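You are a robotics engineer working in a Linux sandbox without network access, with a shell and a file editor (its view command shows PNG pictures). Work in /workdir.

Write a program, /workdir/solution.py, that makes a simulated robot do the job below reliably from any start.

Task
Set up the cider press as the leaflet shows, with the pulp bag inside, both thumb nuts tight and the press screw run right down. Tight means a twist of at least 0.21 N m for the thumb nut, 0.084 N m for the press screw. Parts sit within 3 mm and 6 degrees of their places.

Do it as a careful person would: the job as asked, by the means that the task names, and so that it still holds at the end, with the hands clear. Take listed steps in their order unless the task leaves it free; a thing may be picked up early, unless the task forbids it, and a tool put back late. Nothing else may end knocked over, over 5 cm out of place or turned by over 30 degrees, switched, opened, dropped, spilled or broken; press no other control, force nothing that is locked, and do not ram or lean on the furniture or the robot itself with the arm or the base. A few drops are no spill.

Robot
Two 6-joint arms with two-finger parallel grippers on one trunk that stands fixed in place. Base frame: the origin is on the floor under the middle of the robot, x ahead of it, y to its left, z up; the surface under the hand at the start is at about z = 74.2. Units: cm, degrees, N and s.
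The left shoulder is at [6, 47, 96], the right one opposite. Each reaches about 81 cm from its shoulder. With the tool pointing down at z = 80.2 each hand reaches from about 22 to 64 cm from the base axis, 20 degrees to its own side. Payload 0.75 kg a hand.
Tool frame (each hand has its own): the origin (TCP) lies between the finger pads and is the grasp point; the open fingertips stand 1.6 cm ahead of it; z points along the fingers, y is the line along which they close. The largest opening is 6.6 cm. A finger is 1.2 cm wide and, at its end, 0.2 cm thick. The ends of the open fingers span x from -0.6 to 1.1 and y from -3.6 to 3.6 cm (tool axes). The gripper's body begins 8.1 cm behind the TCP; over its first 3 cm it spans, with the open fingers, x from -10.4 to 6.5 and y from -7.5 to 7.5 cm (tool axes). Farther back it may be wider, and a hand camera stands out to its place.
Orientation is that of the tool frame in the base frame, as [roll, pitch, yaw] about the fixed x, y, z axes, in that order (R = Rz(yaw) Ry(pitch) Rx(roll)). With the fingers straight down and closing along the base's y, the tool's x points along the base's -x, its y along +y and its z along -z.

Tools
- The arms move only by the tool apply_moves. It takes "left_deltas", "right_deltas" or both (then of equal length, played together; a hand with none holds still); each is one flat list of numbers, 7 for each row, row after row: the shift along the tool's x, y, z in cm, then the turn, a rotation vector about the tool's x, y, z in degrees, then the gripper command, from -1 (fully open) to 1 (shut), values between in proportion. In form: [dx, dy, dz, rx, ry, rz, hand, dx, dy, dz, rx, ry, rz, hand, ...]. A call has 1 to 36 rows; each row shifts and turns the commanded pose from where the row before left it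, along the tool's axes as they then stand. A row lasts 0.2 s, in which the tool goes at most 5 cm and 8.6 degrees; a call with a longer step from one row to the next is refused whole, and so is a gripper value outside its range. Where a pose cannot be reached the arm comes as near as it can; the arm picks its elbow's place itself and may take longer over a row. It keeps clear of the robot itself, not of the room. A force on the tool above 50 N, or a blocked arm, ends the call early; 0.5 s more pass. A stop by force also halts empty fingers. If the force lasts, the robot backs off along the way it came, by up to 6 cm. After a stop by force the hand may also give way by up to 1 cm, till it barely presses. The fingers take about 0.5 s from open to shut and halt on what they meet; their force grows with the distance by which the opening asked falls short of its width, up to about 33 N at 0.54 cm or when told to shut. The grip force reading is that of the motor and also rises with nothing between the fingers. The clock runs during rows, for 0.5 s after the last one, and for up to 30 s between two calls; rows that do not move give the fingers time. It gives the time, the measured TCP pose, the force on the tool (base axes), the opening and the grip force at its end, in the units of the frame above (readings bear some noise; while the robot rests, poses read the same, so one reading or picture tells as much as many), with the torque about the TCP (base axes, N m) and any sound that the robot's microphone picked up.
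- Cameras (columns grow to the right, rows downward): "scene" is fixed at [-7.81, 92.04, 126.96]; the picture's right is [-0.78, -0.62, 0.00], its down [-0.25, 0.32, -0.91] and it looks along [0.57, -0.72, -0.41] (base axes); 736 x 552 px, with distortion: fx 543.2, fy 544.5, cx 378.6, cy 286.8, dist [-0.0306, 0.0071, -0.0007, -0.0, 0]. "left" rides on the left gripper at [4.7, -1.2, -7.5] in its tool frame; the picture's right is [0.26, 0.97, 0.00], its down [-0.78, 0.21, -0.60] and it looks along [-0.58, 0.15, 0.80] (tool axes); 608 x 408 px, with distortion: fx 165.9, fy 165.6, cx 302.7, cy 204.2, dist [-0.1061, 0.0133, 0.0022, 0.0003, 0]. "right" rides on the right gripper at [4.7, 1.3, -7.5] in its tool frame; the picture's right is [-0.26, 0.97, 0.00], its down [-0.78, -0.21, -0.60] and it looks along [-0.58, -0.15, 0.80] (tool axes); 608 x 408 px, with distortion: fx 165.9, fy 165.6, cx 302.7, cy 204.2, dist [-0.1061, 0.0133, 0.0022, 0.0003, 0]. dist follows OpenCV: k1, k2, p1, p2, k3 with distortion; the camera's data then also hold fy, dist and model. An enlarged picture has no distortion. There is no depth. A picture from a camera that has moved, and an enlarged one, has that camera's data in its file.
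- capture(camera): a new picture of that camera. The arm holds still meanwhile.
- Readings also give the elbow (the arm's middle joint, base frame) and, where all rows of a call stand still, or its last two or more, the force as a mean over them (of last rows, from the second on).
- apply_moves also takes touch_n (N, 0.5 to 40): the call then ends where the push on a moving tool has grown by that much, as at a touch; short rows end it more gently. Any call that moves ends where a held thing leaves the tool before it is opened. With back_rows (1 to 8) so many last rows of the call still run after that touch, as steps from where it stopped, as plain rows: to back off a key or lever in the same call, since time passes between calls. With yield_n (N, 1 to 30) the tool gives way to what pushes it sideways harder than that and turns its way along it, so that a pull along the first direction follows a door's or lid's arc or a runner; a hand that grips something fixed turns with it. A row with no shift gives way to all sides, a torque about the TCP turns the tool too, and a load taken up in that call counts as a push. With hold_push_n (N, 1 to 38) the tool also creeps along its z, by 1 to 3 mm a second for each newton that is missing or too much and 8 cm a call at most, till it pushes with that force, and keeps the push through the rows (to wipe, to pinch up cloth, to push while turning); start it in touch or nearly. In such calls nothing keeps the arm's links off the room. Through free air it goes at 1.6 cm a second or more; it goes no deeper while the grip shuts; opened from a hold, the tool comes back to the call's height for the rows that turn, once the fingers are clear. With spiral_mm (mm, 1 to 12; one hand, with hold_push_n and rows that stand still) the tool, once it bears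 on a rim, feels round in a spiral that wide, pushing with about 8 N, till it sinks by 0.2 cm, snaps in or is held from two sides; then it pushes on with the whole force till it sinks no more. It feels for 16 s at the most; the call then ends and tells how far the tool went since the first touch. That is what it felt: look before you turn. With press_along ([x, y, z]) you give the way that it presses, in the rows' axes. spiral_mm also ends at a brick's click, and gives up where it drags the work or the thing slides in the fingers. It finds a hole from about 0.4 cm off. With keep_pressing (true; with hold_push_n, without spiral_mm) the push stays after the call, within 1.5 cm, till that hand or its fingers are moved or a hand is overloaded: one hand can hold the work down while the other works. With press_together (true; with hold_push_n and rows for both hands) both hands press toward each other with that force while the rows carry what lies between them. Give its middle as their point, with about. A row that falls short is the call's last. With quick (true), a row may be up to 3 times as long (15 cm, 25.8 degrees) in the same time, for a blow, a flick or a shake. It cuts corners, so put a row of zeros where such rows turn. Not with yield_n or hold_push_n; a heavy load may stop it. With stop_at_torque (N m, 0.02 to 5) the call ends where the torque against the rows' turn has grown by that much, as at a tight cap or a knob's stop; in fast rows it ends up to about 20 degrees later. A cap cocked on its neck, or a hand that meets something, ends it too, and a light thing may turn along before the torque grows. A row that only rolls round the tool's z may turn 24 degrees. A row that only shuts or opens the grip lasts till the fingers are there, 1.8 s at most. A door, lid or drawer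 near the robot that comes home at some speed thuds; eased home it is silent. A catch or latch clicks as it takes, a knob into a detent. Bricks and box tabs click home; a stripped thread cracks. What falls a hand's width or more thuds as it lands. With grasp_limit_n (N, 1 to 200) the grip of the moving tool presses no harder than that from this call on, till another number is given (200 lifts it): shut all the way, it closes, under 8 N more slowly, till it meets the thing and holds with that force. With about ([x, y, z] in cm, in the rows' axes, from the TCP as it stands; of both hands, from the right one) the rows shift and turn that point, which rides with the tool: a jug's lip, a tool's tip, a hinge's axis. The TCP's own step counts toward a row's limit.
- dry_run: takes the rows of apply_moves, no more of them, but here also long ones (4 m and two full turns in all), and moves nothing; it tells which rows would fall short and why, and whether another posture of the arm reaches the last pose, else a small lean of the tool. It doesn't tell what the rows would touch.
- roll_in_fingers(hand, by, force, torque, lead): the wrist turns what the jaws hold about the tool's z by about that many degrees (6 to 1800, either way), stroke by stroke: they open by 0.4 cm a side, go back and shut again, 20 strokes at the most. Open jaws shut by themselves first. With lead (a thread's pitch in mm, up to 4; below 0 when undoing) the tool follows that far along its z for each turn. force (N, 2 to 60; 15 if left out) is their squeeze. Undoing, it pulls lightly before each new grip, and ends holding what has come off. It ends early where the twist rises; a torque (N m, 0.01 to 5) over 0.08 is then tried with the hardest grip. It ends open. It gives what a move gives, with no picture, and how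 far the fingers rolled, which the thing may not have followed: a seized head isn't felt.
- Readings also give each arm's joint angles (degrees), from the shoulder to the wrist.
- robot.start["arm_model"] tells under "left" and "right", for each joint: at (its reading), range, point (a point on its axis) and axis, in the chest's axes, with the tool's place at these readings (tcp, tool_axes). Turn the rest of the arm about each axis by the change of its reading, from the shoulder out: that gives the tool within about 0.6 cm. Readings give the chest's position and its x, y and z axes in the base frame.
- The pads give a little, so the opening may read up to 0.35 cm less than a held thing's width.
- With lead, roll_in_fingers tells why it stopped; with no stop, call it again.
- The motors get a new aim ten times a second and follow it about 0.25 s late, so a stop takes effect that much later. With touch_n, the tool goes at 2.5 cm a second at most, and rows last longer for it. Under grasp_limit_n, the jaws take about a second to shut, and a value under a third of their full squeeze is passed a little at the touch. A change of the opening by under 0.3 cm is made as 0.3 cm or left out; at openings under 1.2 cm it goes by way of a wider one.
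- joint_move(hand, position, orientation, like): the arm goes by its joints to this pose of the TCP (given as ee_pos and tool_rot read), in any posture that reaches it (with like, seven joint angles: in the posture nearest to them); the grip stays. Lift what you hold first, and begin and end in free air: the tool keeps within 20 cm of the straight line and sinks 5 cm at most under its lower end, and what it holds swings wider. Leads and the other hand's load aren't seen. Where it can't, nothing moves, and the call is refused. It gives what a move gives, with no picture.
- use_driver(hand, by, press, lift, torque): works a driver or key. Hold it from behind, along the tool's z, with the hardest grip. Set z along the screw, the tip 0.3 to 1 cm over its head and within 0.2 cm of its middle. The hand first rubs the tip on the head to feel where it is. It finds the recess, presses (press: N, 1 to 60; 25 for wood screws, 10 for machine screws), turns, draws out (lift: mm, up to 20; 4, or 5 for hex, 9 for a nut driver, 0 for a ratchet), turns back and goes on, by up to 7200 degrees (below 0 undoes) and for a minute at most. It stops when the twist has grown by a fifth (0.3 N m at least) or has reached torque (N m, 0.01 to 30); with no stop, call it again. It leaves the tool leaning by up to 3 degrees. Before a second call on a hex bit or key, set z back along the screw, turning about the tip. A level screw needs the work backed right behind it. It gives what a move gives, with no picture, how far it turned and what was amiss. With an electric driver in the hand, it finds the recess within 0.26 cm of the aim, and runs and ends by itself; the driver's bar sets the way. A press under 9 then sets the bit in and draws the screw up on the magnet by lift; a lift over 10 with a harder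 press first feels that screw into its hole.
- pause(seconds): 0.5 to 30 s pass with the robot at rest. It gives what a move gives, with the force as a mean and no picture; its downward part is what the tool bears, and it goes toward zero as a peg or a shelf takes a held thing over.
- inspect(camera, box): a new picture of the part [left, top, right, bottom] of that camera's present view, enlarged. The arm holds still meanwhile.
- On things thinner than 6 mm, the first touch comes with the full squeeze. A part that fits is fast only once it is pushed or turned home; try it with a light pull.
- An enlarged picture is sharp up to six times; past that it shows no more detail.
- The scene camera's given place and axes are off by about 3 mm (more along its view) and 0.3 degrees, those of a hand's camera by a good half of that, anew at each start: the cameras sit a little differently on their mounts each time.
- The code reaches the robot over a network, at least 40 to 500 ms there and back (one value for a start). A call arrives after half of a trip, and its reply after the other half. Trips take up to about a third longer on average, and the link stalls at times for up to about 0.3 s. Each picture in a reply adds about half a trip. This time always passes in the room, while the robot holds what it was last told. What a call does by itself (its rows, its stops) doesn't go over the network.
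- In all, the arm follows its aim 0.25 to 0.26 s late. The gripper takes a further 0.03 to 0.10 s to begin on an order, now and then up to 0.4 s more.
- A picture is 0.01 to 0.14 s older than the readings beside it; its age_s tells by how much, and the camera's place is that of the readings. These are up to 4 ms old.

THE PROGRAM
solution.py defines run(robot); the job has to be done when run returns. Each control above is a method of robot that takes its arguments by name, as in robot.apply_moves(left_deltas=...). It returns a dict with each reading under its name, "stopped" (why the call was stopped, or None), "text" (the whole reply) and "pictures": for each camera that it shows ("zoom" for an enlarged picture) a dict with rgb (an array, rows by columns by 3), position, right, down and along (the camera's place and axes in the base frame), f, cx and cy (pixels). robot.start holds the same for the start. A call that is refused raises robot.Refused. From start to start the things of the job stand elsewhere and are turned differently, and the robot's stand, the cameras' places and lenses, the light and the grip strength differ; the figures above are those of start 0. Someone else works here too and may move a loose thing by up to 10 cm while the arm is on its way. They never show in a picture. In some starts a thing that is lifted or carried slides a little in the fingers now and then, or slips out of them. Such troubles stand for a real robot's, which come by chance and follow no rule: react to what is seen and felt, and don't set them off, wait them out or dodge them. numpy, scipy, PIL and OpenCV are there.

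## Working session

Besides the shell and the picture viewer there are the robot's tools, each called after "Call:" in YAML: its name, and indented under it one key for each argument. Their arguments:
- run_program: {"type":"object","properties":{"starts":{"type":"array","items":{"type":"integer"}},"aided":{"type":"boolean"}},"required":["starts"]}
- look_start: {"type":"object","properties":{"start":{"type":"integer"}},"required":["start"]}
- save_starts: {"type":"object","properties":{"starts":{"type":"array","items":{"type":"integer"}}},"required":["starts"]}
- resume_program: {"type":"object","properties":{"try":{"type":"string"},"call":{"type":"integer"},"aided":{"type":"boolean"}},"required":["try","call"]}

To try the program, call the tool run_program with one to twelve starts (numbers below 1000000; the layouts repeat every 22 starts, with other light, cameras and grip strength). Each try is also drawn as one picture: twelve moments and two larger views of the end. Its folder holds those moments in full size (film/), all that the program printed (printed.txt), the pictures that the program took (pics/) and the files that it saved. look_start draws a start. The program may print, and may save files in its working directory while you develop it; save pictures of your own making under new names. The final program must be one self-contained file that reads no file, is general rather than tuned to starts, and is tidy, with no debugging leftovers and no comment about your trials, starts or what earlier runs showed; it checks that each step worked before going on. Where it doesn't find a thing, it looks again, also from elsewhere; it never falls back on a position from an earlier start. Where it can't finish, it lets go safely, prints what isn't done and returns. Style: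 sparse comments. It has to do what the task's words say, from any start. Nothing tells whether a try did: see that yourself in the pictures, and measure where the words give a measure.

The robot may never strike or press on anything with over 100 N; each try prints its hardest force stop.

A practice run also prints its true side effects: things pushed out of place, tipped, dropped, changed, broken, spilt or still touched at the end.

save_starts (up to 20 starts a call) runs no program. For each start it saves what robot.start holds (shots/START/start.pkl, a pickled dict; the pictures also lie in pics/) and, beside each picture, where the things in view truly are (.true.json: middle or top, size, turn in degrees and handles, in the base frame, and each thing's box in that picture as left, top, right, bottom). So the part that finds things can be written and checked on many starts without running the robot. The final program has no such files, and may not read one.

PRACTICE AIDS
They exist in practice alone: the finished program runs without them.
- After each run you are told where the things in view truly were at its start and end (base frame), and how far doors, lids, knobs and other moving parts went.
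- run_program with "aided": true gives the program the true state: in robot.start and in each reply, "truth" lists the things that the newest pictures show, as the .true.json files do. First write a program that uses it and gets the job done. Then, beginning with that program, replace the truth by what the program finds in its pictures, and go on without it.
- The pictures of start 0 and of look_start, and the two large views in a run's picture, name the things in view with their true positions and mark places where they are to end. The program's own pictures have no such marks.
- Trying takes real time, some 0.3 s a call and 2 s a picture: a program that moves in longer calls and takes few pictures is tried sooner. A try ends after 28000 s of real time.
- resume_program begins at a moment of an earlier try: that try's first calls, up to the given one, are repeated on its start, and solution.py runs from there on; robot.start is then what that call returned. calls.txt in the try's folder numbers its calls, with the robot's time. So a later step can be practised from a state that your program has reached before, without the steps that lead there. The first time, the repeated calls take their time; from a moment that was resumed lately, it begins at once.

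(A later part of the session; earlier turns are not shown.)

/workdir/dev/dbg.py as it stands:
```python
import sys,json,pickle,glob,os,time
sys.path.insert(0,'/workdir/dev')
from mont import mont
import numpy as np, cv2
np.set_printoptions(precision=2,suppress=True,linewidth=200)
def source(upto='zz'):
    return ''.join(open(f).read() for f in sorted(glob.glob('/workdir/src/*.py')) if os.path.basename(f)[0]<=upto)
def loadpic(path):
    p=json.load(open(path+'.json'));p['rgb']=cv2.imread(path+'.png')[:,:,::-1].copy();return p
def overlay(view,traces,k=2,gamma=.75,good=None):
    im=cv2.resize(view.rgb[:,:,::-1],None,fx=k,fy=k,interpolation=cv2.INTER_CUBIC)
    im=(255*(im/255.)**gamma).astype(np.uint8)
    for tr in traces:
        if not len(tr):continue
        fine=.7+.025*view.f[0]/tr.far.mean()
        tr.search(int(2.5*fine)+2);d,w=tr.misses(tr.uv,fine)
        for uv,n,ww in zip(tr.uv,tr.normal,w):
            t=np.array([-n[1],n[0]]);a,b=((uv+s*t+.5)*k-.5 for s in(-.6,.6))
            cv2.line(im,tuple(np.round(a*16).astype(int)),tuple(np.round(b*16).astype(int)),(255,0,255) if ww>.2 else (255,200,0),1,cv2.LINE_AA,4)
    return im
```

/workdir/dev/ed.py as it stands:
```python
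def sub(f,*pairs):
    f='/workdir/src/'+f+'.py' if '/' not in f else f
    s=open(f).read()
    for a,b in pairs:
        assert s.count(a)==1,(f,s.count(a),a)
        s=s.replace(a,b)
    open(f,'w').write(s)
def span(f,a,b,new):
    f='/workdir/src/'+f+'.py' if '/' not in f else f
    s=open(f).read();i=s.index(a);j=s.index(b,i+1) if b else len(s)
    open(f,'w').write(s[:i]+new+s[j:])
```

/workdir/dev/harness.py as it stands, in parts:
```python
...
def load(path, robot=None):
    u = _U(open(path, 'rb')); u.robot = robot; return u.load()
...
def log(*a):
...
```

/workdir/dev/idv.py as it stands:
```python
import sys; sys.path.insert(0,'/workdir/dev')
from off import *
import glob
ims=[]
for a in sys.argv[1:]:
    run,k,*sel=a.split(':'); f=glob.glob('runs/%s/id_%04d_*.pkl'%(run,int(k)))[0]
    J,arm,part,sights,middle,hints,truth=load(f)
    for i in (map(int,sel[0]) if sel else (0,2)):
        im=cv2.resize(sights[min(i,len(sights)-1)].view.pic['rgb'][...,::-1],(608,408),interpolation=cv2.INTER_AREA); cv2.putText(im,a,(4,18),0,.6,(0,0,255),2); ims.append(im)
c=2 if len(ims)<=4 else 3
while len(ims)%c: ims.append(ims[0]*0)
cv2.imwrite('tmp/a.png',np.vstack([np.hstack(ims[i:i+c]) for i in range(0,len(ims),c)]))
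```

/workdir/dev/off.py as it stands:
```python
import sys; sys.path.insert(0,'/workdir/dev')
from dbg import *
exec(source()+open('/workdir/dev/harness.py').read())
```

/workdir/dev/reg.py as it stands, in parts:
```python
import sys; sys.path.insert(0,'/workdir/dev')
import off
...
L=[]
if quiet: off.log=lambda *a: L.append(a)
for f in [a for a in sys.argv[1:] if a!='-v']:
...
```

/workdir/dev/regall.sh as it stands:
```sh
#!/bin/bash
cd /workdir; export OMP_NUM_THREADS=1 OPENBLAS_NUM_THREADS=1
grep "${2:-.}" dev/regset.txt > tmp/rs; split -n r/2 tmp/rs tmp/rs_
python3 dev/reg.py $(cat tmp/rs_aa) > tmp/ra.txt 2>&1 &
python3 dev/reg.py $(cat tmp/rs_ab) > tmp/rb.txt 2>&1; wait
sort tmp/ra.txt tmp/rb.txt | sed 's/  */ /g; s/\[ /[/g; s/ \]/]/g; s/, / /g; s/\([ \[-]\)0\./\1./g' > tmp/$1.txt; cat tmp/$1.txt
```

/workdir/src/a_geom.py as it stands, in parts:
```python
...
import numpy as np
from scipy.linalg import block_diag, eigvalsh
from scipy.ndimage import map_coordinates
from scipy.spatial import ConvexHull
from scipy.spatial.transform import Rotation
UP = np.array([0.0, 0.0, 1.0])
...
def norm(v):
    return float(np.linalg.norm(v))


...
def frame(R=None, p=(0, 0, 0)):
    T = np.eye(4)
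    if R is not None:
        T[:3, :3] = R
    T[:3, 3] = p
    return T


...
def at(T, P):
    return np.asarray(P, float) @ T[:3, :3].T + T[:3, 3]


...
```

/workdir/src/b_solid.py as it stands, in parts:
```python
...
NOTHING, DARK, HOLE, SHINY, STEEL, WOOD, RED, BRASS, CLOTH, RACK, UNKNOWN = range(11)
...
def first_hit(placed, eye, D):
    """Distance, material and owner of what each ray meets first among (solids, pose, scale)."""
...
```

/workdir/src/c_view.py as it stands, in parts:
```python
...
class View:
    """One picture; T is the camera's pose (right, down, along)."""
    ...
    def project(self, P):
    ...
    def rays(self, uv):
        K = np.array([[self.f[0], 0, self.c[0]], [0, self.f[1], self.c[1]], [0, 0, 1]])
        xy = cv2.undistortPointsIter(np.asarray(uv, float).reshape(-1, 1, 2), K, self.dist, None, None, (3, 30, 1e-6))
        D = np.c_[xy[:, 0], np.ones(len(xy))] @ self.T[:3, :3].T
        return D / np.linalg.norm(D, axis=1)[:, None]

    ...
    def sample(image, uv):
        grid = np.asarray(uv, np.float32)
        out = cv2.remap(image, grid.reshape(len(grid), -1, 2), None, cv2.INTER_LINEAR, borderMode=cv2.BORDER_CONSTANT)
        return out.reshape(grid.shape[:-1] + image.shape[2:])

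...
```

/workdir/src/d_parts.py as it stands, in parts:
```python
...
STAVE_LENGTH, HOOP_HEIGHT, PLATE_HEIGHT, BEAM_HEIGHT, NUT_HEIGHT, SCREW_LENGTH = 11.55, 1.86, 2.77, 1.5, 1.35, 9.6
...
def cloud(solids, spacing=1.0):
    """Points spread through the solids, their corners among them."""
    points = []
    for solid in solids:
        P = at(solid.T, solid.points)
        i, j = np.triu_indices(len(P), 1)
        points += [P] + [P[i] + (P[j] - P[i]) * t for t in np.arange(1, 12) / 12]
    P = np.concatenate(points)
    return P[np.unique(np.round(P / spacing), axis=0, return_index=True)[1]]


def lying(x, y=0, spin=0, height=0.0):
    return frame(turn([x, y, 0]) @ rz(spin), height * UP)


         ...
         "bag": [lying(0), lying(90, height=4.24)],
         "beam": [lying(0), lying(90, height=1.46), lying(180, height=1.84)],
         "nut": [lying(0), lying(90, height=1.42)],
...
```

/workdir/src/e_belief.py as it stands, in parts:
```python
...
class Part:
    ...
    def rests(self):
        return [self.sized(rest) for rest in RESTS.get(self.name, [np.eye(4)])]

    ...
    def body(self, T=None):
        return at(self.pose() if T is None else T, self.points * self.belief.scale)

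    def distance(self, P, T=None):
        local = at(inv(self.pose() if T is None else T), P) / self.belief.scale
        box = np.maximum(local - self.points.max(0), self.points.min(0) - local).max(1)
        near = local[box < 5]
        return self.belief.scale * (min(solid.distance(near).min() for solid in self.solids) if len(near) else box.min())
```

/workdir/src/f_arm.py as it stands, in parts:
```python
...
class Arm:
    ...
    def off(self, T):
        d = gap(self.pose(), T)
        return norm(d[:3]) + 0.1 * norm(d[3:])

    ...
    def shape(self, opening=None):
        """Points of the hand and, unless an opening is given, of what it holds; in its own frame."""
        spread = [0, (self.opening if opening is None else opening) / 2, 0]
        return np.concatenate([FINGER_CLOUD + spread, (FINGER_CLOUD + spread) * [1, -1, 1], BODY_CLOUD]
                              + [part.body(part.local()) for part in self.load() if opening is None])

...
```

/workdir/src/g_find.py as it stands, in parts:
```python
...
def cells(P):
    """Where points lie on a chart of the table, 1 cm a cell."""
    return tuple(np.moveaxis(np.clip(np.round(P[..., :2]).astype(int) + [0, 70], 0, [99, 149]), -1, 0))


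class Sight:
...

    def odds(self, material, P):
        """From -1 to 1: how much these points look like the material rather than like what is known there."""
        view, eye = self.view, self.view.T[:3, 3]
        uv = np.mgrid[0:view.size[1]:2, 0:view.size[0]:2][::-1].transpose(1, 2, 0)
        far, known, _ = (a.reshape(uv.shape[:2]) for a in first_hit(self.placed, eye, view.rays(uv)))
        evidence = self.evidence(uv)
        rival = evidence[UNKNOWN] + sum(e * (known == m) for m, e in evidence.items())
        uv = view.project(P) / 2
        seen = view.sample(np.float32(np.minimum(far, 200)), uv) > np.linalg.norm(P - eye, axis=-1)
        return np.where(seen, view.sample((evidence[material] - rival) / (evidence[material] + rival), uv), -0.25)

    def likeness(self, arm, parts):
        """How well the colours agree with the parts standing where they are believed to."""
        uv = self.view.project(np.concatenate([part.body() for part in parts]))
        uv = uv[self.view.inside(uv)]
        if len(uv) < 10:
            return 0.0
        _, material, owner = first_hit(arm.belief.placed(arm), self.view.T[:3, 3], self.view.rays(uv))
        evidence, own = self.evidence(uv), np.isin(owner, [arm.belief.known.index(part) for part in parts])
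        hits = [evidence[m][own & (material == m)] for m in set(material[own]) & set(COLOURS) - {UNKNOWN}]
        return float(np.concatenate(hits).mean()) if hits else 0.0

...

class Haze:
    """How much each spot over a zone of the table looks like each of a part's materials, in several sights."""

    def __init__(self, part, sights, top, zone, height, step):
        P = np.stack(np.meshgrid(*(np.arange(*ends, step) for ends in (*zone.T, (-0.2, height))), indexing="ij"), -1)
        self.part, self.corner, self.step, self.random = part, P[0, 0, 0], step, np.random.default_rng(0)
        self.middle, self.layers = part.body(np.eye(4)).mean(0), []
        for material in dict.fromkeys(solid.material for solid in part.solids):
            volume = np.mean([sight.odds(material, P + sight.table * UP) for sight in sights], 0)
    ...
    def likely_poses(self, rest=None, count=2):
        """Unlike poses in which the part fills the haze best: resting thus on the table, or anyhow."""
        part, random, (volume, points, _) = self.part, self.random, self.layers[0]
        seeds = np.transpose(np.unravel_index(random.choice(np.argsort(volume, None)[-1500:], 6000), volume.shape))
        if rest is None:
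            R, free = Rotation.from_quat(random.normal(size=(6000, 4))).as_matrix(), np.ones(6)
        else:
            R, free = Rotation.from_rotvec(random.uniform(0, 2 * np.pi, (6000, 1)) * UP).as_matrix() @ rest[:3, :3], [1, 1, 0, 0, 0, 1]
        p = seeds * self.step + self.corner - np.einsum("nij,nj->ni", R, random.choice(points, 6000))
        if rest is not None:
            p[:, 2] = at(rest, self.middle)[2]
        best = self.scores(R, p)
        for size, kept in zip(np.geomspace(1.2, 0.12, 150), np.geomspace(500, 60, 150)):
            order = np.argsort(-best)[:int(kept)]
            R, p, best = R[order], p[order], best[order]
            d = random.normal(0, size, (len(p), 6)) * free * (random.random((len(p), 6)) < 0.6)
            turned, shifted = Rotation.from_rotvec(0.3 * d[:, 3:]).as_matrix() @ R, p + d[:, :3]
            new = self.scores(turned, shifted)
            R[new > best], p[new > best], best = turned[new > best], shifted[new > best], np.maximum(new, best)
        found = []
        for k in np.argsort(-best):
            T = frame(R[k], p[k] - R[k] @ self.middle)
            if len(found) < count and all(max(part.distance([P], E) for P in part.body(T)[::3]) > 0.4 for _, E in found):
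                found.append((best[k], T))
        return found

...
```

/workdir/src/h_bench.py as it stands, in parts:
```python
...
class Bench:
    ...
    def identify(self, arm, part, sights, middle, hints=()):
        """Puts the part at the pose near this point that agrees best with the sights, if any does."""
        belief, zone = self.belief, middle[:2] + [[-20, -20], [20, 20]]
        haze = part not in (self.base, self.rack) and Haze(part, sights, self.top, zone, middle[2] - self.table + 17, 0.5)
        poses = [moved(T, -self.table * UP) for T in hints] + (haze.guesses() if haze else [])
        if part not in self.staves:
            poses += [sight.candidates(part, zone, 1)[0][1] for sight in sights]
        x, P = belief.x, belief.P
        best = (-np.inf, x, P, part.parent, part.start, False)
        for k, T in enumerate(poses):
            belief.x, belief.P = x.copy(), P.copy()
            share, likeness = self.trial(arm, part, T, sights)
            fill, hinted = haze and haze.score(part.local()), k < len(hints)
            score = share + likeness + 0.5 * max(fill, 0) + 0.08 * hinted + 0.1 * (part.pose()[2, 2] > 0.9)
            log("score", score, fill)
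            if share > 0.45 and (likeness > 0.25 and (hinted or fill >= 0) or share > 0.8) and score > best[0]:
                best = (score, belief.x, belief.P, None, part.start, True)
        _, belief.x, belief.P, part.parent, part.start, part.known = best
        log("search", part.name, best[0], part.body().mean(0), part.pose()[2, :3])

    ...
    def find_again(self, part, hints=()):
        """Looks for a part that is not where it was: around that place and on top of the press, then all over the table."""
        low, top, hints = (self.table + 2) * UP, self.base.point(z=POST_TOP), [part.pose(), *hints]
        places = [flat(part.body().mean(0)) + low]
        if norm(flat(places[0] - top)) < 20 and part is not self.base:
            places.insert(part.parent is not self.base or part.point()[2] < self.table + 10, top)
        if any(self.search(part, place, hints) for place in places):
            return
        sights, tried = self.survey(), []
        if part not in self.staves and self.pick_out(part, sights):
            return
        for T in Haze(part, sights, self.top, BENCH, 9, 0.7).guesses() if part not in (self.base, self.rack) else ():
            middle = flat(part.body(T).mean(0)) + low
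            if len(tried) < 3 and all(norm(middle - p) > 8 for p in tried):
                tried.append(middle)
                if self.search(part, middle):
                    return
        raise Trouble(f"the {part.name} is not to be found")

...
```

```bash
cd /workdir && export OMP_NUM_THREADS=1 OPENBLAS_NUM_THREADS=1 && cat > tmp/e1.py <<'E'
import sys; sys.path.insert(0,'/workdir/dev')
from ed import *
span('g_find','    def odds(self, material, P):','    def likeness(','''    def odds(self, materials):
        """Half-size maps of how far the known things are and, from -1 to 1, of each material against theirs."""
        uv = np.mgrid[0:self.view.size[1]:2, 0:self.view.size[0]:2][::-1].transpose(1, 2, 0)
        far, known, _ = (a.reshape(uv.shape[:2]) for a in first_hit(self.placed, self.view.T[:3, 3], self.view.rays(uv)))
        evidence = self.evidence(uv)
        rival = evidence[UNKNOWN] + sum(e * (known == m) for m, e in evidence.items())
        return np.float32(np.dstack([np.minimum(far, 200)] + [(evidence[m] - rival) / (evidence[m] + rival) for m in materials]))

''')
span('g_find','class Haze:','        best = self.scores(R, p)','''class Silhouettes:
    """Rates poses of a part by how much of its colours it covers, in several sights of a zone of the table."""

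    def __init__(self, part, sights, top, zone, height, step):
        materials = list(dict.fromkeys(solid.material for solid in part.solids))
        points, self.normals, kinds = skin(part.solids, 130)
        self.part, self.middle, self.random = part, part.body(np.eye(4)).mean(0), np.random.default_rng(0)
        self.points, self.kinds = points * part.belief.scale - self.middle, np.equal.outer(kinds, materials)
        self.maps = [(sight, sight.odds(materials)) for sight in sights]
        P = np.stack(np.meshgrid(*(np.arange(*ends, step) for ends in (*zone.T, (0.3, height))), indexing="ij"), -1)
        haze = sum(self.odds(sight, maps, P)[..., 0] for sight, maps in self.maps)
        haze[cv2.dilate(top, np.ones((5, 5)))[cells(P)] == 0] = -np.inf
        self.seeds = P.reshape(-1, 3)[np.argsort(haze, None)[-1500:]]

    @staticmethod
    def odds(sight, maps, P):
        P = P + sight.table * UP
        seen = View.sample(maps, sight.view.project(P) / 2)
        return np.where(seen[..., :1] > np.linalg.norm(P - sight.view.T[:3, 3], axis=-1, keepdims=True), seen[..., 1:], -0.1)

    def scores(self, R, p):
        P, N, covered = self.points @ R.transpose(0, 2, 1) + p[:, None], self.normals @ R.transpose(0, 2, 1), 0
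        for sight, maps in self.maps:
            back = sight.view.T[:3, 3] - sight.table * UP - P
            facing = np.maximum((N * back).sum(-1), 0) / np.linalg.norm(back, axis=-1)
            covered += 4 * (facing * (self.odds(sight, maps, P) * self.kinds).sum(-1)).mean(1) / len(self.maps)
        low = P[..., 2].min(1)
        return covered + 0.5 * np.minimum(low + 0.3, 0) - 0.005 * low

    def score(self, T):
        return self.scores(T[None, :3, :3], at(T, [self.middle]))[0]

    def likely_poses(self, rest=None, count=2):
        """Unlike poses that rate best: resting thus on the table, or anyhow."""
        part, random = self.part, self.random
        if rest is None:
            R, free = Rotation.from_quat(random.normal(size=(6000, 4))).as_matrix(), np.ones(6)
        else:
            R, free = Rotation.from_rotvec(random.uniform(0, 2 * np.pi, (6000, 1)) * UP).as_matrix() @ rest[:3, :3], [1, 1, 0, 0, 0, 1]
        p = random.choice(self.seeds, 6000) - np.einsum("nij,nj->ni", R, random.choice(self.points[self.kinds[:, 0]], 6000))
        if rest is not None:
            p[:, 2] = at(rest, self.middle)[2]
''')
sub('d_parts',('def lying(','''def skin(solids, count):
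    """Points spread over the surface of the solids, with its normals and materials there."""
    def depths(P):
        return np.array([solid.distance(P) for solid in solids])

    corners = cloud(solids)
    P = np.random.default_rng(0).uniform(corners.min(0) - 0.2, corners.max(0) + 0.2, (80000, 3))
    P = P[np.abs(depths(P).min(0) + 0.03) < 0.03]
    N = np.transpose([depths(P + 1e-4 * e).min(0) - depths(P).min(0) for e in np.eye(3)]) * 1e4
    picks = vq(kmeans2(np.c_[P, 2 * N], np.c_[P, 2 * N][:count], minit="matrix")[0], np.c_[P, 2 * N])[0]
    return P[picks], N[picks], [solids[k].material for k in depths(P[picks]).argmin(0)]


def lying('''))
sub('a_geom',('from scipy.ndimage import map_coordinates\n',''),('from scipy.linalg','from scipy.cluster.vq import kmeans2, vq\nfrom scipy.linalg'))
sub('h_bench',('and Haze(part','and Silhouettes(part'),('in Haze(part','in Silhouettes(part'))
E
python3 tmp/e1.py && dev/regall.sh r1 'screw\|bag\|hoop\|025_start47/id_05\|0419\|0815\|1002\|0795\|0553'
```

```text
021s9:1150_screw [1.35 1.35] sh [.91 .89] fill .09 z -.3 [-.21 .97 .08] 5s
022s11:0687_bag [.96 .94] sh [.66 .38 .31 .51] fill -.06 z 3.0 [-.02 .14 .99] [-.8 -.1 .9] tilt 0/8 14s
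022s4:0874_hoop [1.63 1.58] sh [.88 1.0 .82 .76] fill .11 z 11.1 [.27 -.27 .93] [-. .1 -.] tilt 21/22 11s
022s4:0934_hoop NOT FOUND [1.53 1.5] 6s
022s6:0689_hoop [2.08 2.07] sh [.95 .97 .88 .95] fill .56 z 11.8 [-. -.16 .99] [-.1 .2 .1] tilt 8/9 10s
022s6:0813_bag NOT FOUND [.91 .83] 13s
023s10:1448_screw NOT FOUND [.78 .3] 8s
023s8:1010_screw [1.42 1.41] sh [.58 .68 .64 .75] fill .36 z 1.2 [-.27 -.92 -.27] 10s
025s44:0672_hoop [2.0 2.0] sh [.85 .9 .75 .95] fill .60 z 12.0 [-.02 -.02 1.] [.1 -.1 .1] tilt 0/2 12s
025s47:0504_stave [2.84 2.82] sh [.89 .95 .89 .93] fill 2.46 z 1.9 [-.42 -.91 -.] [. -. .3] tilt 90/90 12s
025s47:0517_stave [2.84 2.82] sh [.87 .81 .96 .85] fill 2.56 z 1.8 [.38 -.93 -.02] [.1 . .2] tilt 90/91 12s
025s49:0553_stave [1.22 1.2] sh [.71 .75 .51 .56] fill .49 z 4.4 [. -. -1.] [.6 -. -.1] tilt 0/180 12s
025s49:0645_hoop [1.93 1.84] sh [.83 .79 .51 .83] fill .45 z 11.4 [.2 .16 .97] [. . .1] tilt 16/15 12s
025s51:0419_stave [2.59 2.57] sh [.88 .97 .78 .83] fill 1.95 z 4.1 [.01 -.99 -.17] [-.1 . .5] tilt 76/100 11s
025s51:0739_bag NOT FOUND [.73 .69] 11s
025s51:0747_bag NOT FOUND [.68 .65] 12s
025s53:0815_plate [1.47 1.41] sh [.83 .74 .63 .74] fill .03 z 2.4 [.55 -.7 -.45] [.1 .1 .] tilt 116/117 8s
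025s53:1085_screw [1.4 1.4] sh [.71 .55 .62] fill .42 z -.1 [.1 .99 .1] 7s
025s54:0665_hoop [1.47 1.46] sh [.75 .86 .75 .92] fill .10 z -.1 [. -.04 1.] [.1 -.1 -.3] tilt 4/2 10s
025s55:0795_beam [1.58 1.41] sh [1.0 .87 .9 .99] fill .22 z 13.6 [.07 -.25 -.97] [. .1 -.3] tilt 15/165 14s
025s55:1002_nut NOT FOUND [1.24 1.19] 5s
```

```bash
cd /workdir && export OMP_NUM_THREADS=1 OPENBLAS_NUM_THREADS=1 && cat > tmp/q3.py <<'E'
import sys; sys.path.insert(0,'/workdir/dev')
from off import *
for f in (stave_solids,hoop_solids,bag_solids,plate_solids,beam_solids,nut_solids,screw_solids):
    t=time.time();P,N,k=skin(f(),130); print(f.__name__,len(P),np.linalg.norm(N,axis=1).mean(),4*np.maximum(N,0).mean(0),4*np.maximum(-N,0).mean(0),np.bincount(k),time.time()-t)
E
python3 tmp/q3.py; python3 dev/reg.py -v runs/025_start47/id_0504_stave.pkl | cut -c1-200 | head -30; python3 dev/idv.py 025_start51:747:0123
```

```text
stave_solids 130 0.9999999924120525 [0.33 0.   0.08] [0.61 2.93 0.12] [  0   0   0   0   0 130] 0.04552412033081055
hoop_solids 130 0.9999999139427334 [0.7  0.7  1.08] [0.57 0.69 0.83] [  0   0   0   0 130] 0.022503376007080078
bag_solids 130 0.999999972438812 [0.65 0.74 0.68] [0.77 0.79 1.02] [  0   0   0   0   0   0   4   0 126] 0.02817678451538086
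plate_solids 130 1.000000178357596 [0.37 0.35 1.51] [0.31 0.3  1.45] [  0 130] 0.023288249969482422
beam_solids 130 1.0000001623860277 [0.09 0.63 1.14] [0.1  0.71 1.35] [  0   0   0   0   0   0 128   2] 0.03334379196166992
nut_solids 130 0.9999991761694432 [0.39 0.57 1.26] [0.64 0.32 1.23] [  0   0   0   0   0   0   0 130] 0.038977622985839844
screw_solids 130 0.9999984495065021 [0.6  0.92 0.73] [0.81 0.99 0.76] [ 0  0  0  0 78  0 52] 0.0178830623626709
#0 t0 guesses [2.51, 2.51, 2.49, 2.47, 1.0, 0.39, 0.11, 0.11]
#0 t0 trial stave [37.78 17.49 90.61] [0.03 0.03 1.  ] [[0.42, 0.42, 0.25, 0.2, 0.41], [0.09, 0.01, 0.0, 0.0, 0.07]]
#0 t0      trial  TE[-4.64  2.03  6.74] tilt 0/2
#0 t0 score 0.5650516341763815 -0.610557046362787
#0 t0 trial stave [38.13 16.77 83.11] [-0.11  0.19  0.98] [[0.8, 0.23, 0.23, 0.25, 0.85], [0.0, 0.01, 0.32, 0.0, 0.0]]
#0 t0      trial  TE[-4.22  1.24 -0.7 ] tilt 0/13
#0 t0 score 0.629385664571015 -0.46719549637651464
#0 t0 trial stave [39.95 24.35 77.24] [-0.42 -0.91 -0.  ] [[0.93, 0.89, 0.95, 0.89, 0.93], [0.72, 0.74, 0.69, 0.63, 0.73]]
#0 t0      trial  TE[-0.53 -0.41 -0.05] tilt 90/90
#0 t0 score 2.836050062261524 2.4619224587971456
#0 t0 trial stave [40.31 25.08 77.08] [ 0.41 -0.91 -0.  ] [[0.67, 0.88, 0.93, 0.79, 0.94], [0.58, 0.67, 0.72, 0.63, 0.66]]
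#0 t0      trial  TE[-0.53 -0.44 -0.09] tilt 90/90
#0 t0 score 2.821669391247632 2.439902981067063
#0 t0 trial stave [40.34 25.09 77.14] [ 0.42 -0.91 -0.02] [[0.57, 0.78, 0.88, 0.84, 0.92], [0.57, 0.62, 0.72, 0.6, 0.67]]
#0 t0      trial  TE[-0.5  -0.43 -0.02] tilt 90/91
#0 t0 score 2.759427267594872 2.4342376745559595
#0 t0 trial stave [39.99 24.38 77.33] [-0.4  -0.91  0.03] [[0.91, 0.83, 0.85, 0.93, 0.93], [0.71, 0.73, 0.67, 0.68, 0.7]]
#0 t0      trial  TE[-0.5  -0.38  0.03] tilt 90/89
#0 t0 score 2.8101045873658226 2.4468708957122076
#0 t0 search stave 2.836050062261524 [39.95 24.35 77.24] [-0.42 -0.91 -0.  ]
#0 t0 found stave  TE[-0.53 -0.41 -0.05] tilt 90/90Traceback (most recent call last):
  File "/workdir/dev/reg.py", line 28, in <module>
    print(f[5:].replace('_start','s').replace('/tr_',':').replace('/id_',':')[:-4], *([sc[:2], 'sh', tr[k[0]][4][0][1:], 'fill %.2f'%S[k[0]][2], 'z %.1f'%(part.body()[:,2].min()-J.table), part.pose()[2,:3].round(2), *([(e[0]-(b[0] if b else 0)).round(1), 'tilt %s/%.0f'%(e[1],angle(part.pose()[:3,2],UP))] if e else [])] if part.known else ['NOT FOUND', sc[:2]]), '%.0fs'%(time.process_time()-t),flush=True)
                                                                                                        ~^^^
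IndexError: list index out of range
```

View /workdir/tmp/a.png

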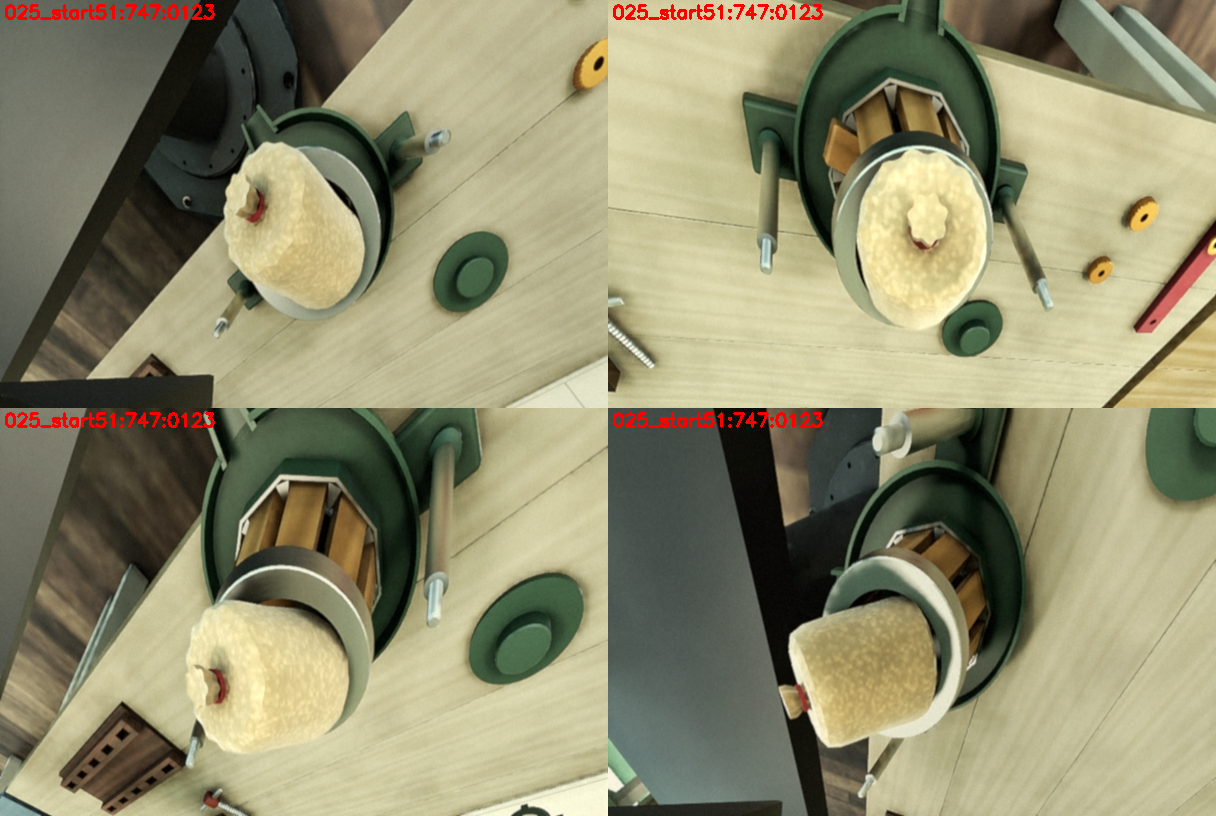

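```bash
cd /workdir && export OMP_NUM_THREADS=1 OPENBLAS_NUM_THREADS=1 && python3 - <<'E'
import sys; sys.path.insert(0,'/workdir/dev')
from ed import *
sub('d_parts',("np.unique(np.round(P / spacing), axis=0","np.unique(np.c_[np.round(P / spacing), P[:, 1] < 0], axis=0"))
sub('/workdir/dev/reg.py',("if quiet: off.log=lambda *a: L.append(a)","_l=off.log\noff.log=lambda *a: (L.append(a), quiet or _l(*a))"))
E
cat > tmp/q4.py <<'E'
import sys; sys.path.insert(0,'/workdir/dev')
from off import *
rows=[]
for f in sys.argv[1:]:
    o=load('runs/'+f); part=o[2]; sights=o[4] if '/tr_' in f else o[3]
    m=part.solids[0].material
    r=[]
    for s in (sights+sights)[:3]:
        od=s.odds([m])[...,1]; r+=[cv2.resize(s.view.rgb[...,::-1],(304,204)), cv2.cvtColor(np.uint8(127+127*cv2.resize(od,(304,204))),cv2.COLOR_GRAY2BGR)]
    rows.append(np.hstack(r))
cv2.imwrite('tmp/a.png',np.vstack(rows))
E
python3 tmp/q4.py 025_start51/id_0747_bag.pkl 022_start6/tr_0813_bag.pkl 022_start11/tr_0687_bag.pkl 022_start4/tr_0934_hoop.pkl 025_start53/id_1085_screw.pkl
```

```text
(no output)
```

View /workdir/tmp/a.png

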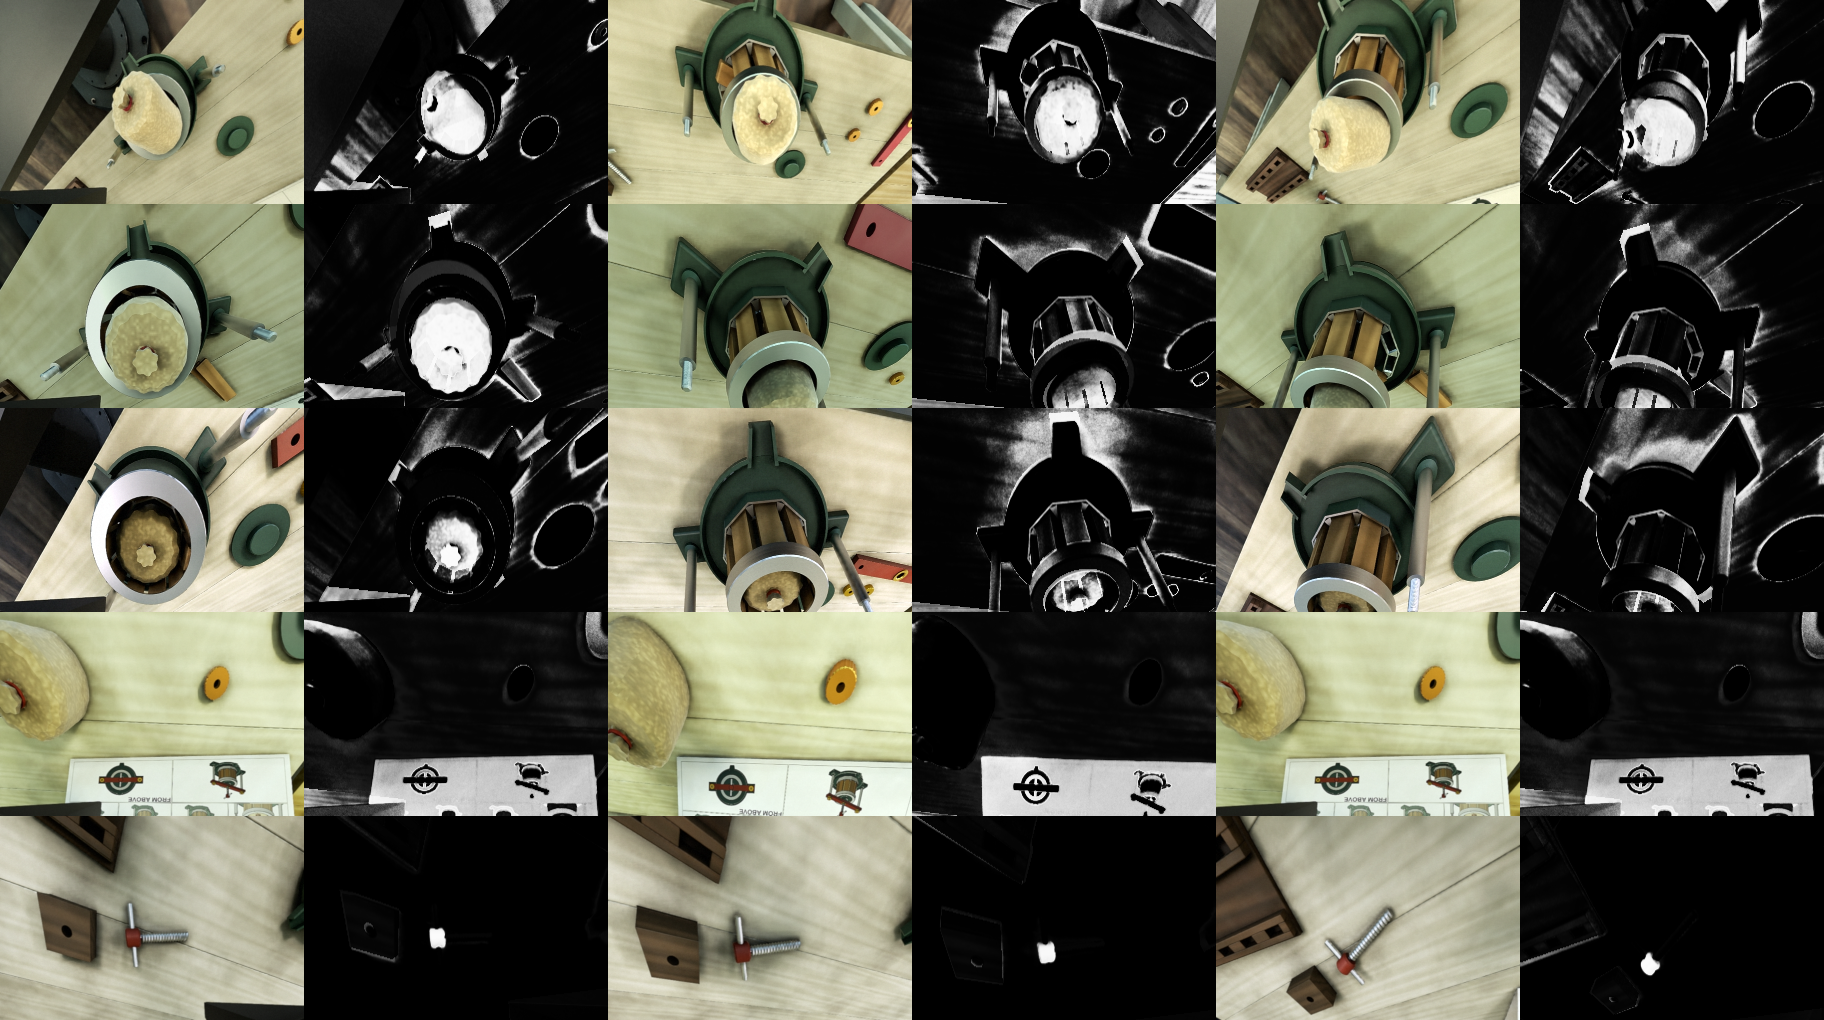

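```bash
cd /workdir && export OMP_NUM_THREADS=1 OPENBLAS_NUM_THREADS=1 && python3 - <<'E'
import sys; sys.path.insert(0,'/workdir/dev')
from ed import *
sub('g_find',("""        self.points, self.kinds = points * part.belief.scale - self.middle, np.equal.outer(kinds, materials)
""","""        self.points, kinds = points * part.belief.scale - self.middle, np.equal.outer(kinds, materials)
        self.weights = 4 * kinds / (kinds.sum(0) + 1) ** 0.5 / (kinds.sum(0) ** 0.5).sum()
"""),("covered += 4 * (facing * (self.odds(sight, maps, P) * self.kinds).sum(-1)).mean(1)","covered += (facing * (self.odds(sight, maps, P) * self.weights).sum(-1)).sum(1)"),
("self.kinds[:, 0]]","self.weights[:, 0] > 0]"))
E
python3 dev/reg.py -v runs/025_start51/id_0747_bag.pkl runs/022_start6/tr_0813_bag.pkl| sed 's/#0 t0//; s/  */ /g; s/\([0-9]\.[0-9][0-9]\)[0-9]*/\1/g' | paste -sd' ' | sed 's/ trial bag/\ntrial/g' | cut -c1-220
```

```text
 guesses [0.67, 0.67, 0.66, 0.66, 0.37, 0.36, 0.29, 0.28] 
trial [36.13 12.31 98.93] [0. 0.03 1. ] [[0.26, 0.14, 0.17, 0.34, 0.26], [0.2, 0.01, 0.02, 0.41, 0.2]]  trial TE[5.05 1.8 9.18] tilt 45/1  score 0.64 -0.41 
trial [22.29 -2.04 78.66] [0. 0. 1.] [[0.2, 0.28, 0.2, 0.35, 0.2], [0.02, 0.01, 0.11, 0.43, 0.02]]  trial   score 0.55 -0.39 
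trial [22.8 24.81 78.71] [-0. -0. 1.] [[0.44, 0.12, 0.0, 0.04, 0.4], [0.34, 0.1, 0.0, 0.13, 0.35]]  trial   score 0.47 -0.16 
trial [20.29 -1.71 78.66] [0. 0. 1.] [[0.21, 0.0, 0.2, 0.26, 0.21], [0.01, 0.0, 0.12, 0.37, 0.01]]  trial   score 0.48 -0.35 
trial [24.32 2.02 78.68] [ 0. -0. 1.] [[0.17, 0.28, 0.09, 0.36, 0.19], [0.01, 0.19, 0.04, 0.7, 0.01]]  trial   score 0.68 -0.36  search bag -inf [36.13 12.31 98.93] [0. 0.03 1. ]  found bag False 025s51:0747_bag NOT FOUN
trial [41.08 14.39 81.1 ] [-0.02 -0.11 0.99] [[0.21, 0.42, 0.29, 0.16, 0.2], [0.63, 0.07, 0.06, 0.28, 0.62]]  trial TE[-0.18 1.02 -5.24] tilt 2/6  score 0.73 -0.10 
trial [40.8 13.01 84.84] [-0.46 0.89 0.06] [[0.45, 0.33, 0.37, 0.37, 0.49], [0.61, 0.07, 0.08, 0.42, 0.6]]  trial TE[-1.16 -1.09 -2.45] tilt 2/87  score 0.83 0.12 
trial [39.91 12.93 78.59] [0. 0. 1.] [[0.32, 0.22, 0.39, 0.18, 0.18], [0.64, 0.02, 0.06, 0.26, 0.62]]  trial TE[-1.34 -0.47 -7.76] tilt 2/0  score 0.60 0.02 
trial [42.83 13.66 78.64] [-0.01 0.01 1. ] [[0.41, 0.33, 0.23, 0.27, 0.45], [0.71, 0.04, 0.09, 0.04, 0.71]]  trial TE[ 1.59 0.27 -7.7 ] tilt 2/1  score 0.71 -0.01 
trial [42.78 13.06 77.96] [-0. 1. 0.] [[0.3, 0.83, 0.79, 0.43, 0.17], [0.7, 0.03, 0.02, 0.03, 0.72]]  trial TE[ 0.83 -1.05 -9.38] tilt 2/90  score 0.70 -0.10 
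trial [43.31 13.06 77.75] [ 0. 1. -0.01] [[0.23, 0.4, 0.23, 0.36, 0.16], [0.7, 0.02, 0.08, 0.0, 0.71]]  trial TE[ 1.05 -0.37 -9.61] tilt 2/90  score 0.36 -0.10 
trial [50.62 19.32 78.57] [ 0. -0. 1.] [[0.26, 0.0, 0.85, 0.12, 0.06], [0.11, 0.25, 0.07, 0.11, 0.18]]  trial   score 0.56 -0.24 
trial [33.5 24.88 78.72] [ 0. -0. 1.] [[0.43, 0.16, 0.03, 0.14, 0.6], [0.03, 0.05, 0.1, 0.05, 0.03]]  trial   score 0.44 -0.40 
trial [46.89 27.76 78.67] [0. 0. 1.] [[0.33, 0.22, 0.21, 0.31, 0.33], [0.02, 0.01, 0.05, 0.07, 0.02]]  trial   score 0.42 -0.47 
trial [52.22 23.76 78.67] [0. 0. 1.] [[0.23, 0.0, 0.05, 0.26, 0.23], [0.07, 0.28, 0.08, 0.11, 0.07]]  trial   score 0.36 -0.37  search bag -inf [41.13 13.39 81.14] [-0. 0. 1.]  found bag False 022s6:0813_bag NOT FOUND [0
```

```bash
cd /workdir && export OMP_NUM_THREADS=1 OPENBLAS_NUM_THREADS=1 && python3 - <<'E'
import sys; sys.path.insert(0,'/workdir/dev')
from ed import *
span('g_find','    def likely_poses(',None,'''    def likely_poses(self, rest, leaning):
        """The two unlike poses that rate best: resting thus on the table, or leaning from that on anything."""
        part, random, free = self.part, self.random, np.array([1, 1, leaning, leaning, leaning, 1])
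        R = (Rotation.from_rotvec(random.normal(0, 0.5 * leaning, (4000, 3)))
             * Rotation.from_rotvec(random.uniform(0, 2 * np.pi, (4000, 1)) * UP)).as_matrix() @ rest[:3, :3]
        p = random.choice(self.seeds, 4000) - np.einsum("nij,nj->ni", R, random.choice(self.points[self.weights[:, 0] > 0], 4000))
        if not leaning:
            p[:, 2] = at(rest, self.middle)[2]
        best = self.scores(R, p)
        for size, kept in zip(*np.geomspace((1.2, 300), (0.12, 30), 50 + 80 * leaning).T):
            order = np.argsort(-best)[:int(kept)]
            R, p, best = R[order], p[order], best[order]
            d = random.normal(0, size, (len(p), 6)) * free * (random.random((len(p), 6)) < 0.6)
            turned, shifted = Rotation.from_rotvec(0.3 * d[:, 3:]).as_matrix() @ R, p + d[:, :3]
            new = self.scores(turned, shifted)
            R[new > best], p[new > best], best = turned[new > best], shifted[new > best], np.maximum(new, best)
        found = []
        for k in np.argsort(-best):
            T = frame(R[k], p[k] - R[k] @ self.middle)
            if len(found) < 2 and all(max(part.distance([P], E) for P in part.body(T)[::3]) > 0.4 for _, E in found):
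                found.append((best[k], T))
        return found

    def guesses(self):
        """Poses over the table for a part that may have fallen; the likeliest first."""
        found = sorted((c for how in product(self.part.rests(), (0, 1)) for c in self.likely_poses(*how)), key=lambda c: -c[0])
        log("guesses", [round(float(s), 2) for s, _ in found])
        return [T for score, T in found if score > max(0.6 * found[0][0], 0)]
''')
sub('d_parts',('''         "beam": [lying(0), lying(90''','''         "plate": [lying(0), lying(90, height=4.63), lying(180, height=PLATE_HEIGHT)],
         "beam": [lying(0), lying(90'''))
E
dev/regall.sh r2 | cut -c1-130
```

```text
021s1:0599_stave [2.31 2.23] sh [.95 .95 .8 1.0] fill 1.42 z .2 [-.04 1. .01] [-.4 .1 .4] tilt 90/90 8s
021s3:0555_stave [2.1 2.09] sh [.94 .88 .86 .95] fill 1.08 z .1 [-.09 .94 -.32] [-.1 . .3] tilt 109/109 9s
021s4:0110_nut [2.38 2.35] sh [.96 .98 .98 .98] fill 1.05 z .2 [-. .01 1.] [-2.6 -62.4 .3] tilt 0/1 7s
021s4:0648_stave [2.04 2.03] sh [.98 1.0 .91 .88] fill .98 z .1 [-. 1. .] [.3 .1 .3] tilt 90/90 9s
021s6:0348_stave [2.22 2.22] sh [.79 .91 .98 .82] fill 1.24 z 3.7 [.06 1. .] [-. .2 .2] tilt 90/90 8s
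021s9:0142_plate [2.47 2.46] sh [.92 .94 .85 .95] fill 1.04 z .1 [.01 .01 1.] [-.3 .1 .3] tilt 0/1 10s
021s9:1150_screw [1.38 1.38] sh [.91 .88] fill .15 z -.3 [-.21 .97 .08] 3s
022s11:0687_bag [.96 .78] sh [.66 .38 .31 .51] fill -.15 z 3.0 [-.02 .14 .99] [-.8 -.1 .9] tilt 0/8 8s
022s4:0874_hoop [1.49 1.33] sh [.75 .74 .7 .62] fill .14 z 10.7 [-.23 -.33 .92] [-. .1 -.2] tilt 21/24 8s
022s4:0934_hoop NOT FOUND [1.5 1.48] 5s
022s5:0098_nut [1.69 1.67] sh [.95 .96 1.0] fill .44 z .0 [-.04 .02 1.] [-. .1 .2] tilt 0/3 5s
022s5:0668_beam [2.25 2.25] sh [.98 .89 .92] fill .94 z .1 [-. . 1.] [-. -.2 .3] tilt 0/0 9s
022s5:0779_nut [1.29 1.21] sh [.92 .0 .92 .97] fill -.02 z 17.7 [-.12 -.06 .99] [-.7 .3 .1] tilt 0/8 7s
022s6:0689_hoop [2.08 2.07] sh [.96 .98 .83 .94] fill .56 z 11.8 [-.05 -.15 .99] [-.1 .2 .1] tilt 8/9 8s
022s6:0813_bag NOT FOUND [.83 .79] 9s
022s9:0130_plate [2.49 2.49] sh [.93 .93 .74 .99] fill 1.08 z .1 [.02 -. 1.] [-.3 -.1 .3] tilt 0/1 9s
022s9:0357_stave [1.63 1.63] sh [.92 .94 .8 1.0] fill .72 z .1 [-1. . .01] [-. .1 .4] tilt 90/90 8s
023s10:0747_beam [2.08 2.08] sh [.98 .98 .98] fill .75 z .3 [-. . 1.] [-. -.1 .4] tilt 0/0 10s
023s10:1448_screw NOT FOUND [.8 .78] 5s
023s1:0713_plate [2.39 2.37] sh [.88 .88 .71 .79] fill 1.13 z -.1 [-.01 -.01 1.] [.1 .1 .1] tilt 0/1 10s
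023s1:0735_plate [2.37 2.35] sh [.81 .87 .78 .84] fill 1.12 z -.1 [-.01 . 1.] [.1 -. .1] tilt 0/1 10s
023s1:0920_nut [2.21 2.16] sh [.96 1.0 .93] fill 1.27 z .0 [-.13 -.06 -.99] [-.2 .1 .1] tilt 0/172 5s
023s33:0436_stave [2.28 2.25] sh [.78 .95 .82 .87] fill 1.43 z .3 [-.02 1. .] [-. -. .4] tilt 90/90 8s
023s8:0710_nut [2.15 2.08] sh [.94 .96 .93 .96] fill 1.05 z .2 [-.01 . 1.] [.1 . .2] tilt 0/0 7s
023s8:1010_screw [1.36 1.35] sh [.49 .62 .65 .74] fill .27 z 1.2 [.06 .96 -.28] 6s
025s44:0277_stave [1.66 1.66] sh [.87 .76 .89 .87] fill .54 z 2.8 [. . 1.] [-. .1 .3] tilt 0/0 9s
025s44:0423_stave [1.77 1.73] sh [.9 .88 .87 .84] fill .41 z 4.7 [-.17 .05 .98] [-.1 .1 .4] tilt 10/10 8s
025s44:0575_stave [1.66 1.64] sh [.92 .94 .85 .78] fill .26 z 2.9 [.01 .01 1.] [-. -.1 .5] tilt 0/1 8s
025s44:0672_hoop [1.99 1.99] sh [.79 .9 .74 .95] fill .61 z 11.9 [-.03 -.01 1.] [.1 -.1 .1] tilt 0/2 8s
025s44:0789_nut NOT FOUND [.35 .35] 5s
025s47:0361_stave [1.93 1.83] sh [.9 .94 .85 .86] fill .41 z 2.9 [-. . 1.] [-.1 . .2] tilt 0/0 8s
025s47:0504_stave [2.32 2.32] sh [.89 .95 .69 .93] fill 1.37 z 1.0 [-.42 .91 .] [. -. .3] tilt 90/90 8s
025s47:0517_stave [2.31 2.23] sh [.86 .77 .96 .85] fill 1.44 z .9 [-.38 .92 -.03] [.1 -. .2] tilt 90/91 8s
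025s47:0695_stave [2.34 2.33] sh [.89 .85 .98 .84] fill 1.44 z 1.0 [-.39 .92 -.02] [.2 -. .3] tilt 90/91 8s
025s47:0830_plate [1.49 1.43] sh [.55 .52 .44 .56] fill .18 z 11.9 [.16 .2 .97] [.3 .1 .2] tilt 0/15 9s
025s47:0856_beam [2.34 2.33] sh [.99 .98 .96 1.0] fill .88 z .2 [. . 1.] [.2 .1 .3] tilt 0/0 12s
025s47:0880_beam [2.04 2.04] sh [.99 .97 .89 .98] fill .51 z .4 [-. -. -1.] [.1 .1 .2] tilt 180/180 12s
025s49:0189_stave [1.56 1.54] sh [.92 .97 .95] fill .58 z .0 [-.95 .1 -.29] [-.1 .1 .1] tilt 107/107 6s
025s49:0553_stave [1.53 1.53] sh [.98 .95 .92 .87] fill .28 z 5.2 [. . 1.] [.1 . .4] tilt 0/0 8s
025s49:0645_hoop [1.87 1.87] sh [.75 .79 .55 .73] fill .43 z 11.5 [.2 .16 .97] [.1 . .1] tilt 16/15 8s
025s51:0136_beam [2.16 2.16] sh [.98 .95 .9 .98] fill .73 z .2 [. -.03 1.] [.2 .1 .4] tilt 0/2 12s
025s51:0419_stave [2.01 1.66] sh [.88 .97 .75 .82] fill 1.10 z 3.4 [-.01 .98 -.17] [-.1 .1 .6] tilt 76/100 8s
025s51:0739_bag [1.28 1.25] sh [.49 .55 .17 .33] fill .32 z 7.3 [.54 -.61 -.57] [2.4 1. -4.5] tilt 45/125 9s
025s51:0747_bag [1.4 1.2] sh [.71 .49 .53 .58] fill .48 z 9.2 [.61 -.29 -.74] [2.8 .4 -2.6] tilt 45/138 9s
025s53:0260_stave [1.82 1.81] sh [.84 .87 .88] fill .42 z 1.3 [-. .13 .99] [. .1 .3] tilt 7/8 6s
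025s53:0478_stave [1.57 1.43] sh [.96 .79 .86 .88] fill .08 z 2.9 [-. .02 1.] [-.1 .1 .3] tilt 0/1 7s
025s53:0565_stave [1.87 1.81] sh [.85 .92 .82] fill .43 z 1.4 [-. -. 1.] [. . .4] tilt 0/0 6s
025s53:0815_plate [1.5 1.49] sh [.79 .81 .58 .76] fill .04 z 2.4 [.52 -.72 -.45] [.1 .1 .] tilt 116/117 9s
025s53:1085_screw [1.4 1.4] sh [.71 .55 .62] fill .41 z -.1 [.1 .99 .1] 4s
025s54:0154_plate [1.72 1.7] sh [.82 .77 .81 .64] fill .42 z .1 [. . 1.] [.3 .1 .3] tilt 0/0 10s
025s54:0383_stave [2.08 2.03] sh [.76 .77 .9 .87] fill .93 z 3.1 [-.16 .49 .86] [. . .4] tilt 31/31 8s
025s54:0665_hoop [1.45 1.45] sh [.73 .87 .72 .92] fill .09 z -.1 [-. -.04 1.] [.1 -.1 -.3] tilt 4/2 8s
025s55:0622_stave [1.33 1.07] sh [.95 .84 .83 .85] fill -.11 z 3.0 [.01 -. 1.] [-.1 -.1 .2] tilt 0/0 8s
025s55:0767_plate [1.83 1.74] sh [.43 .7 .42 .62] fill .39 z 13.0 [.12 -.04 .99] [-. .1 1.] tilt 0/7 10s
025s55:0795_beam [1.7 1.66] sh [1.0 .89 .86 .99] fill .16 z 13.8 [.06 .25 .97] [.1 .1 .2] tilt 15/15 11s
025s55:0803_beam [2.37 2.33] sh [.99 .92 .89 .98] fill .87 z 14.0 [.07 .24 .97] [. .1 .3] tilt 15/14 11s
025s55:1002_nut NOT FOUND [1.22 1.21] 4s
```

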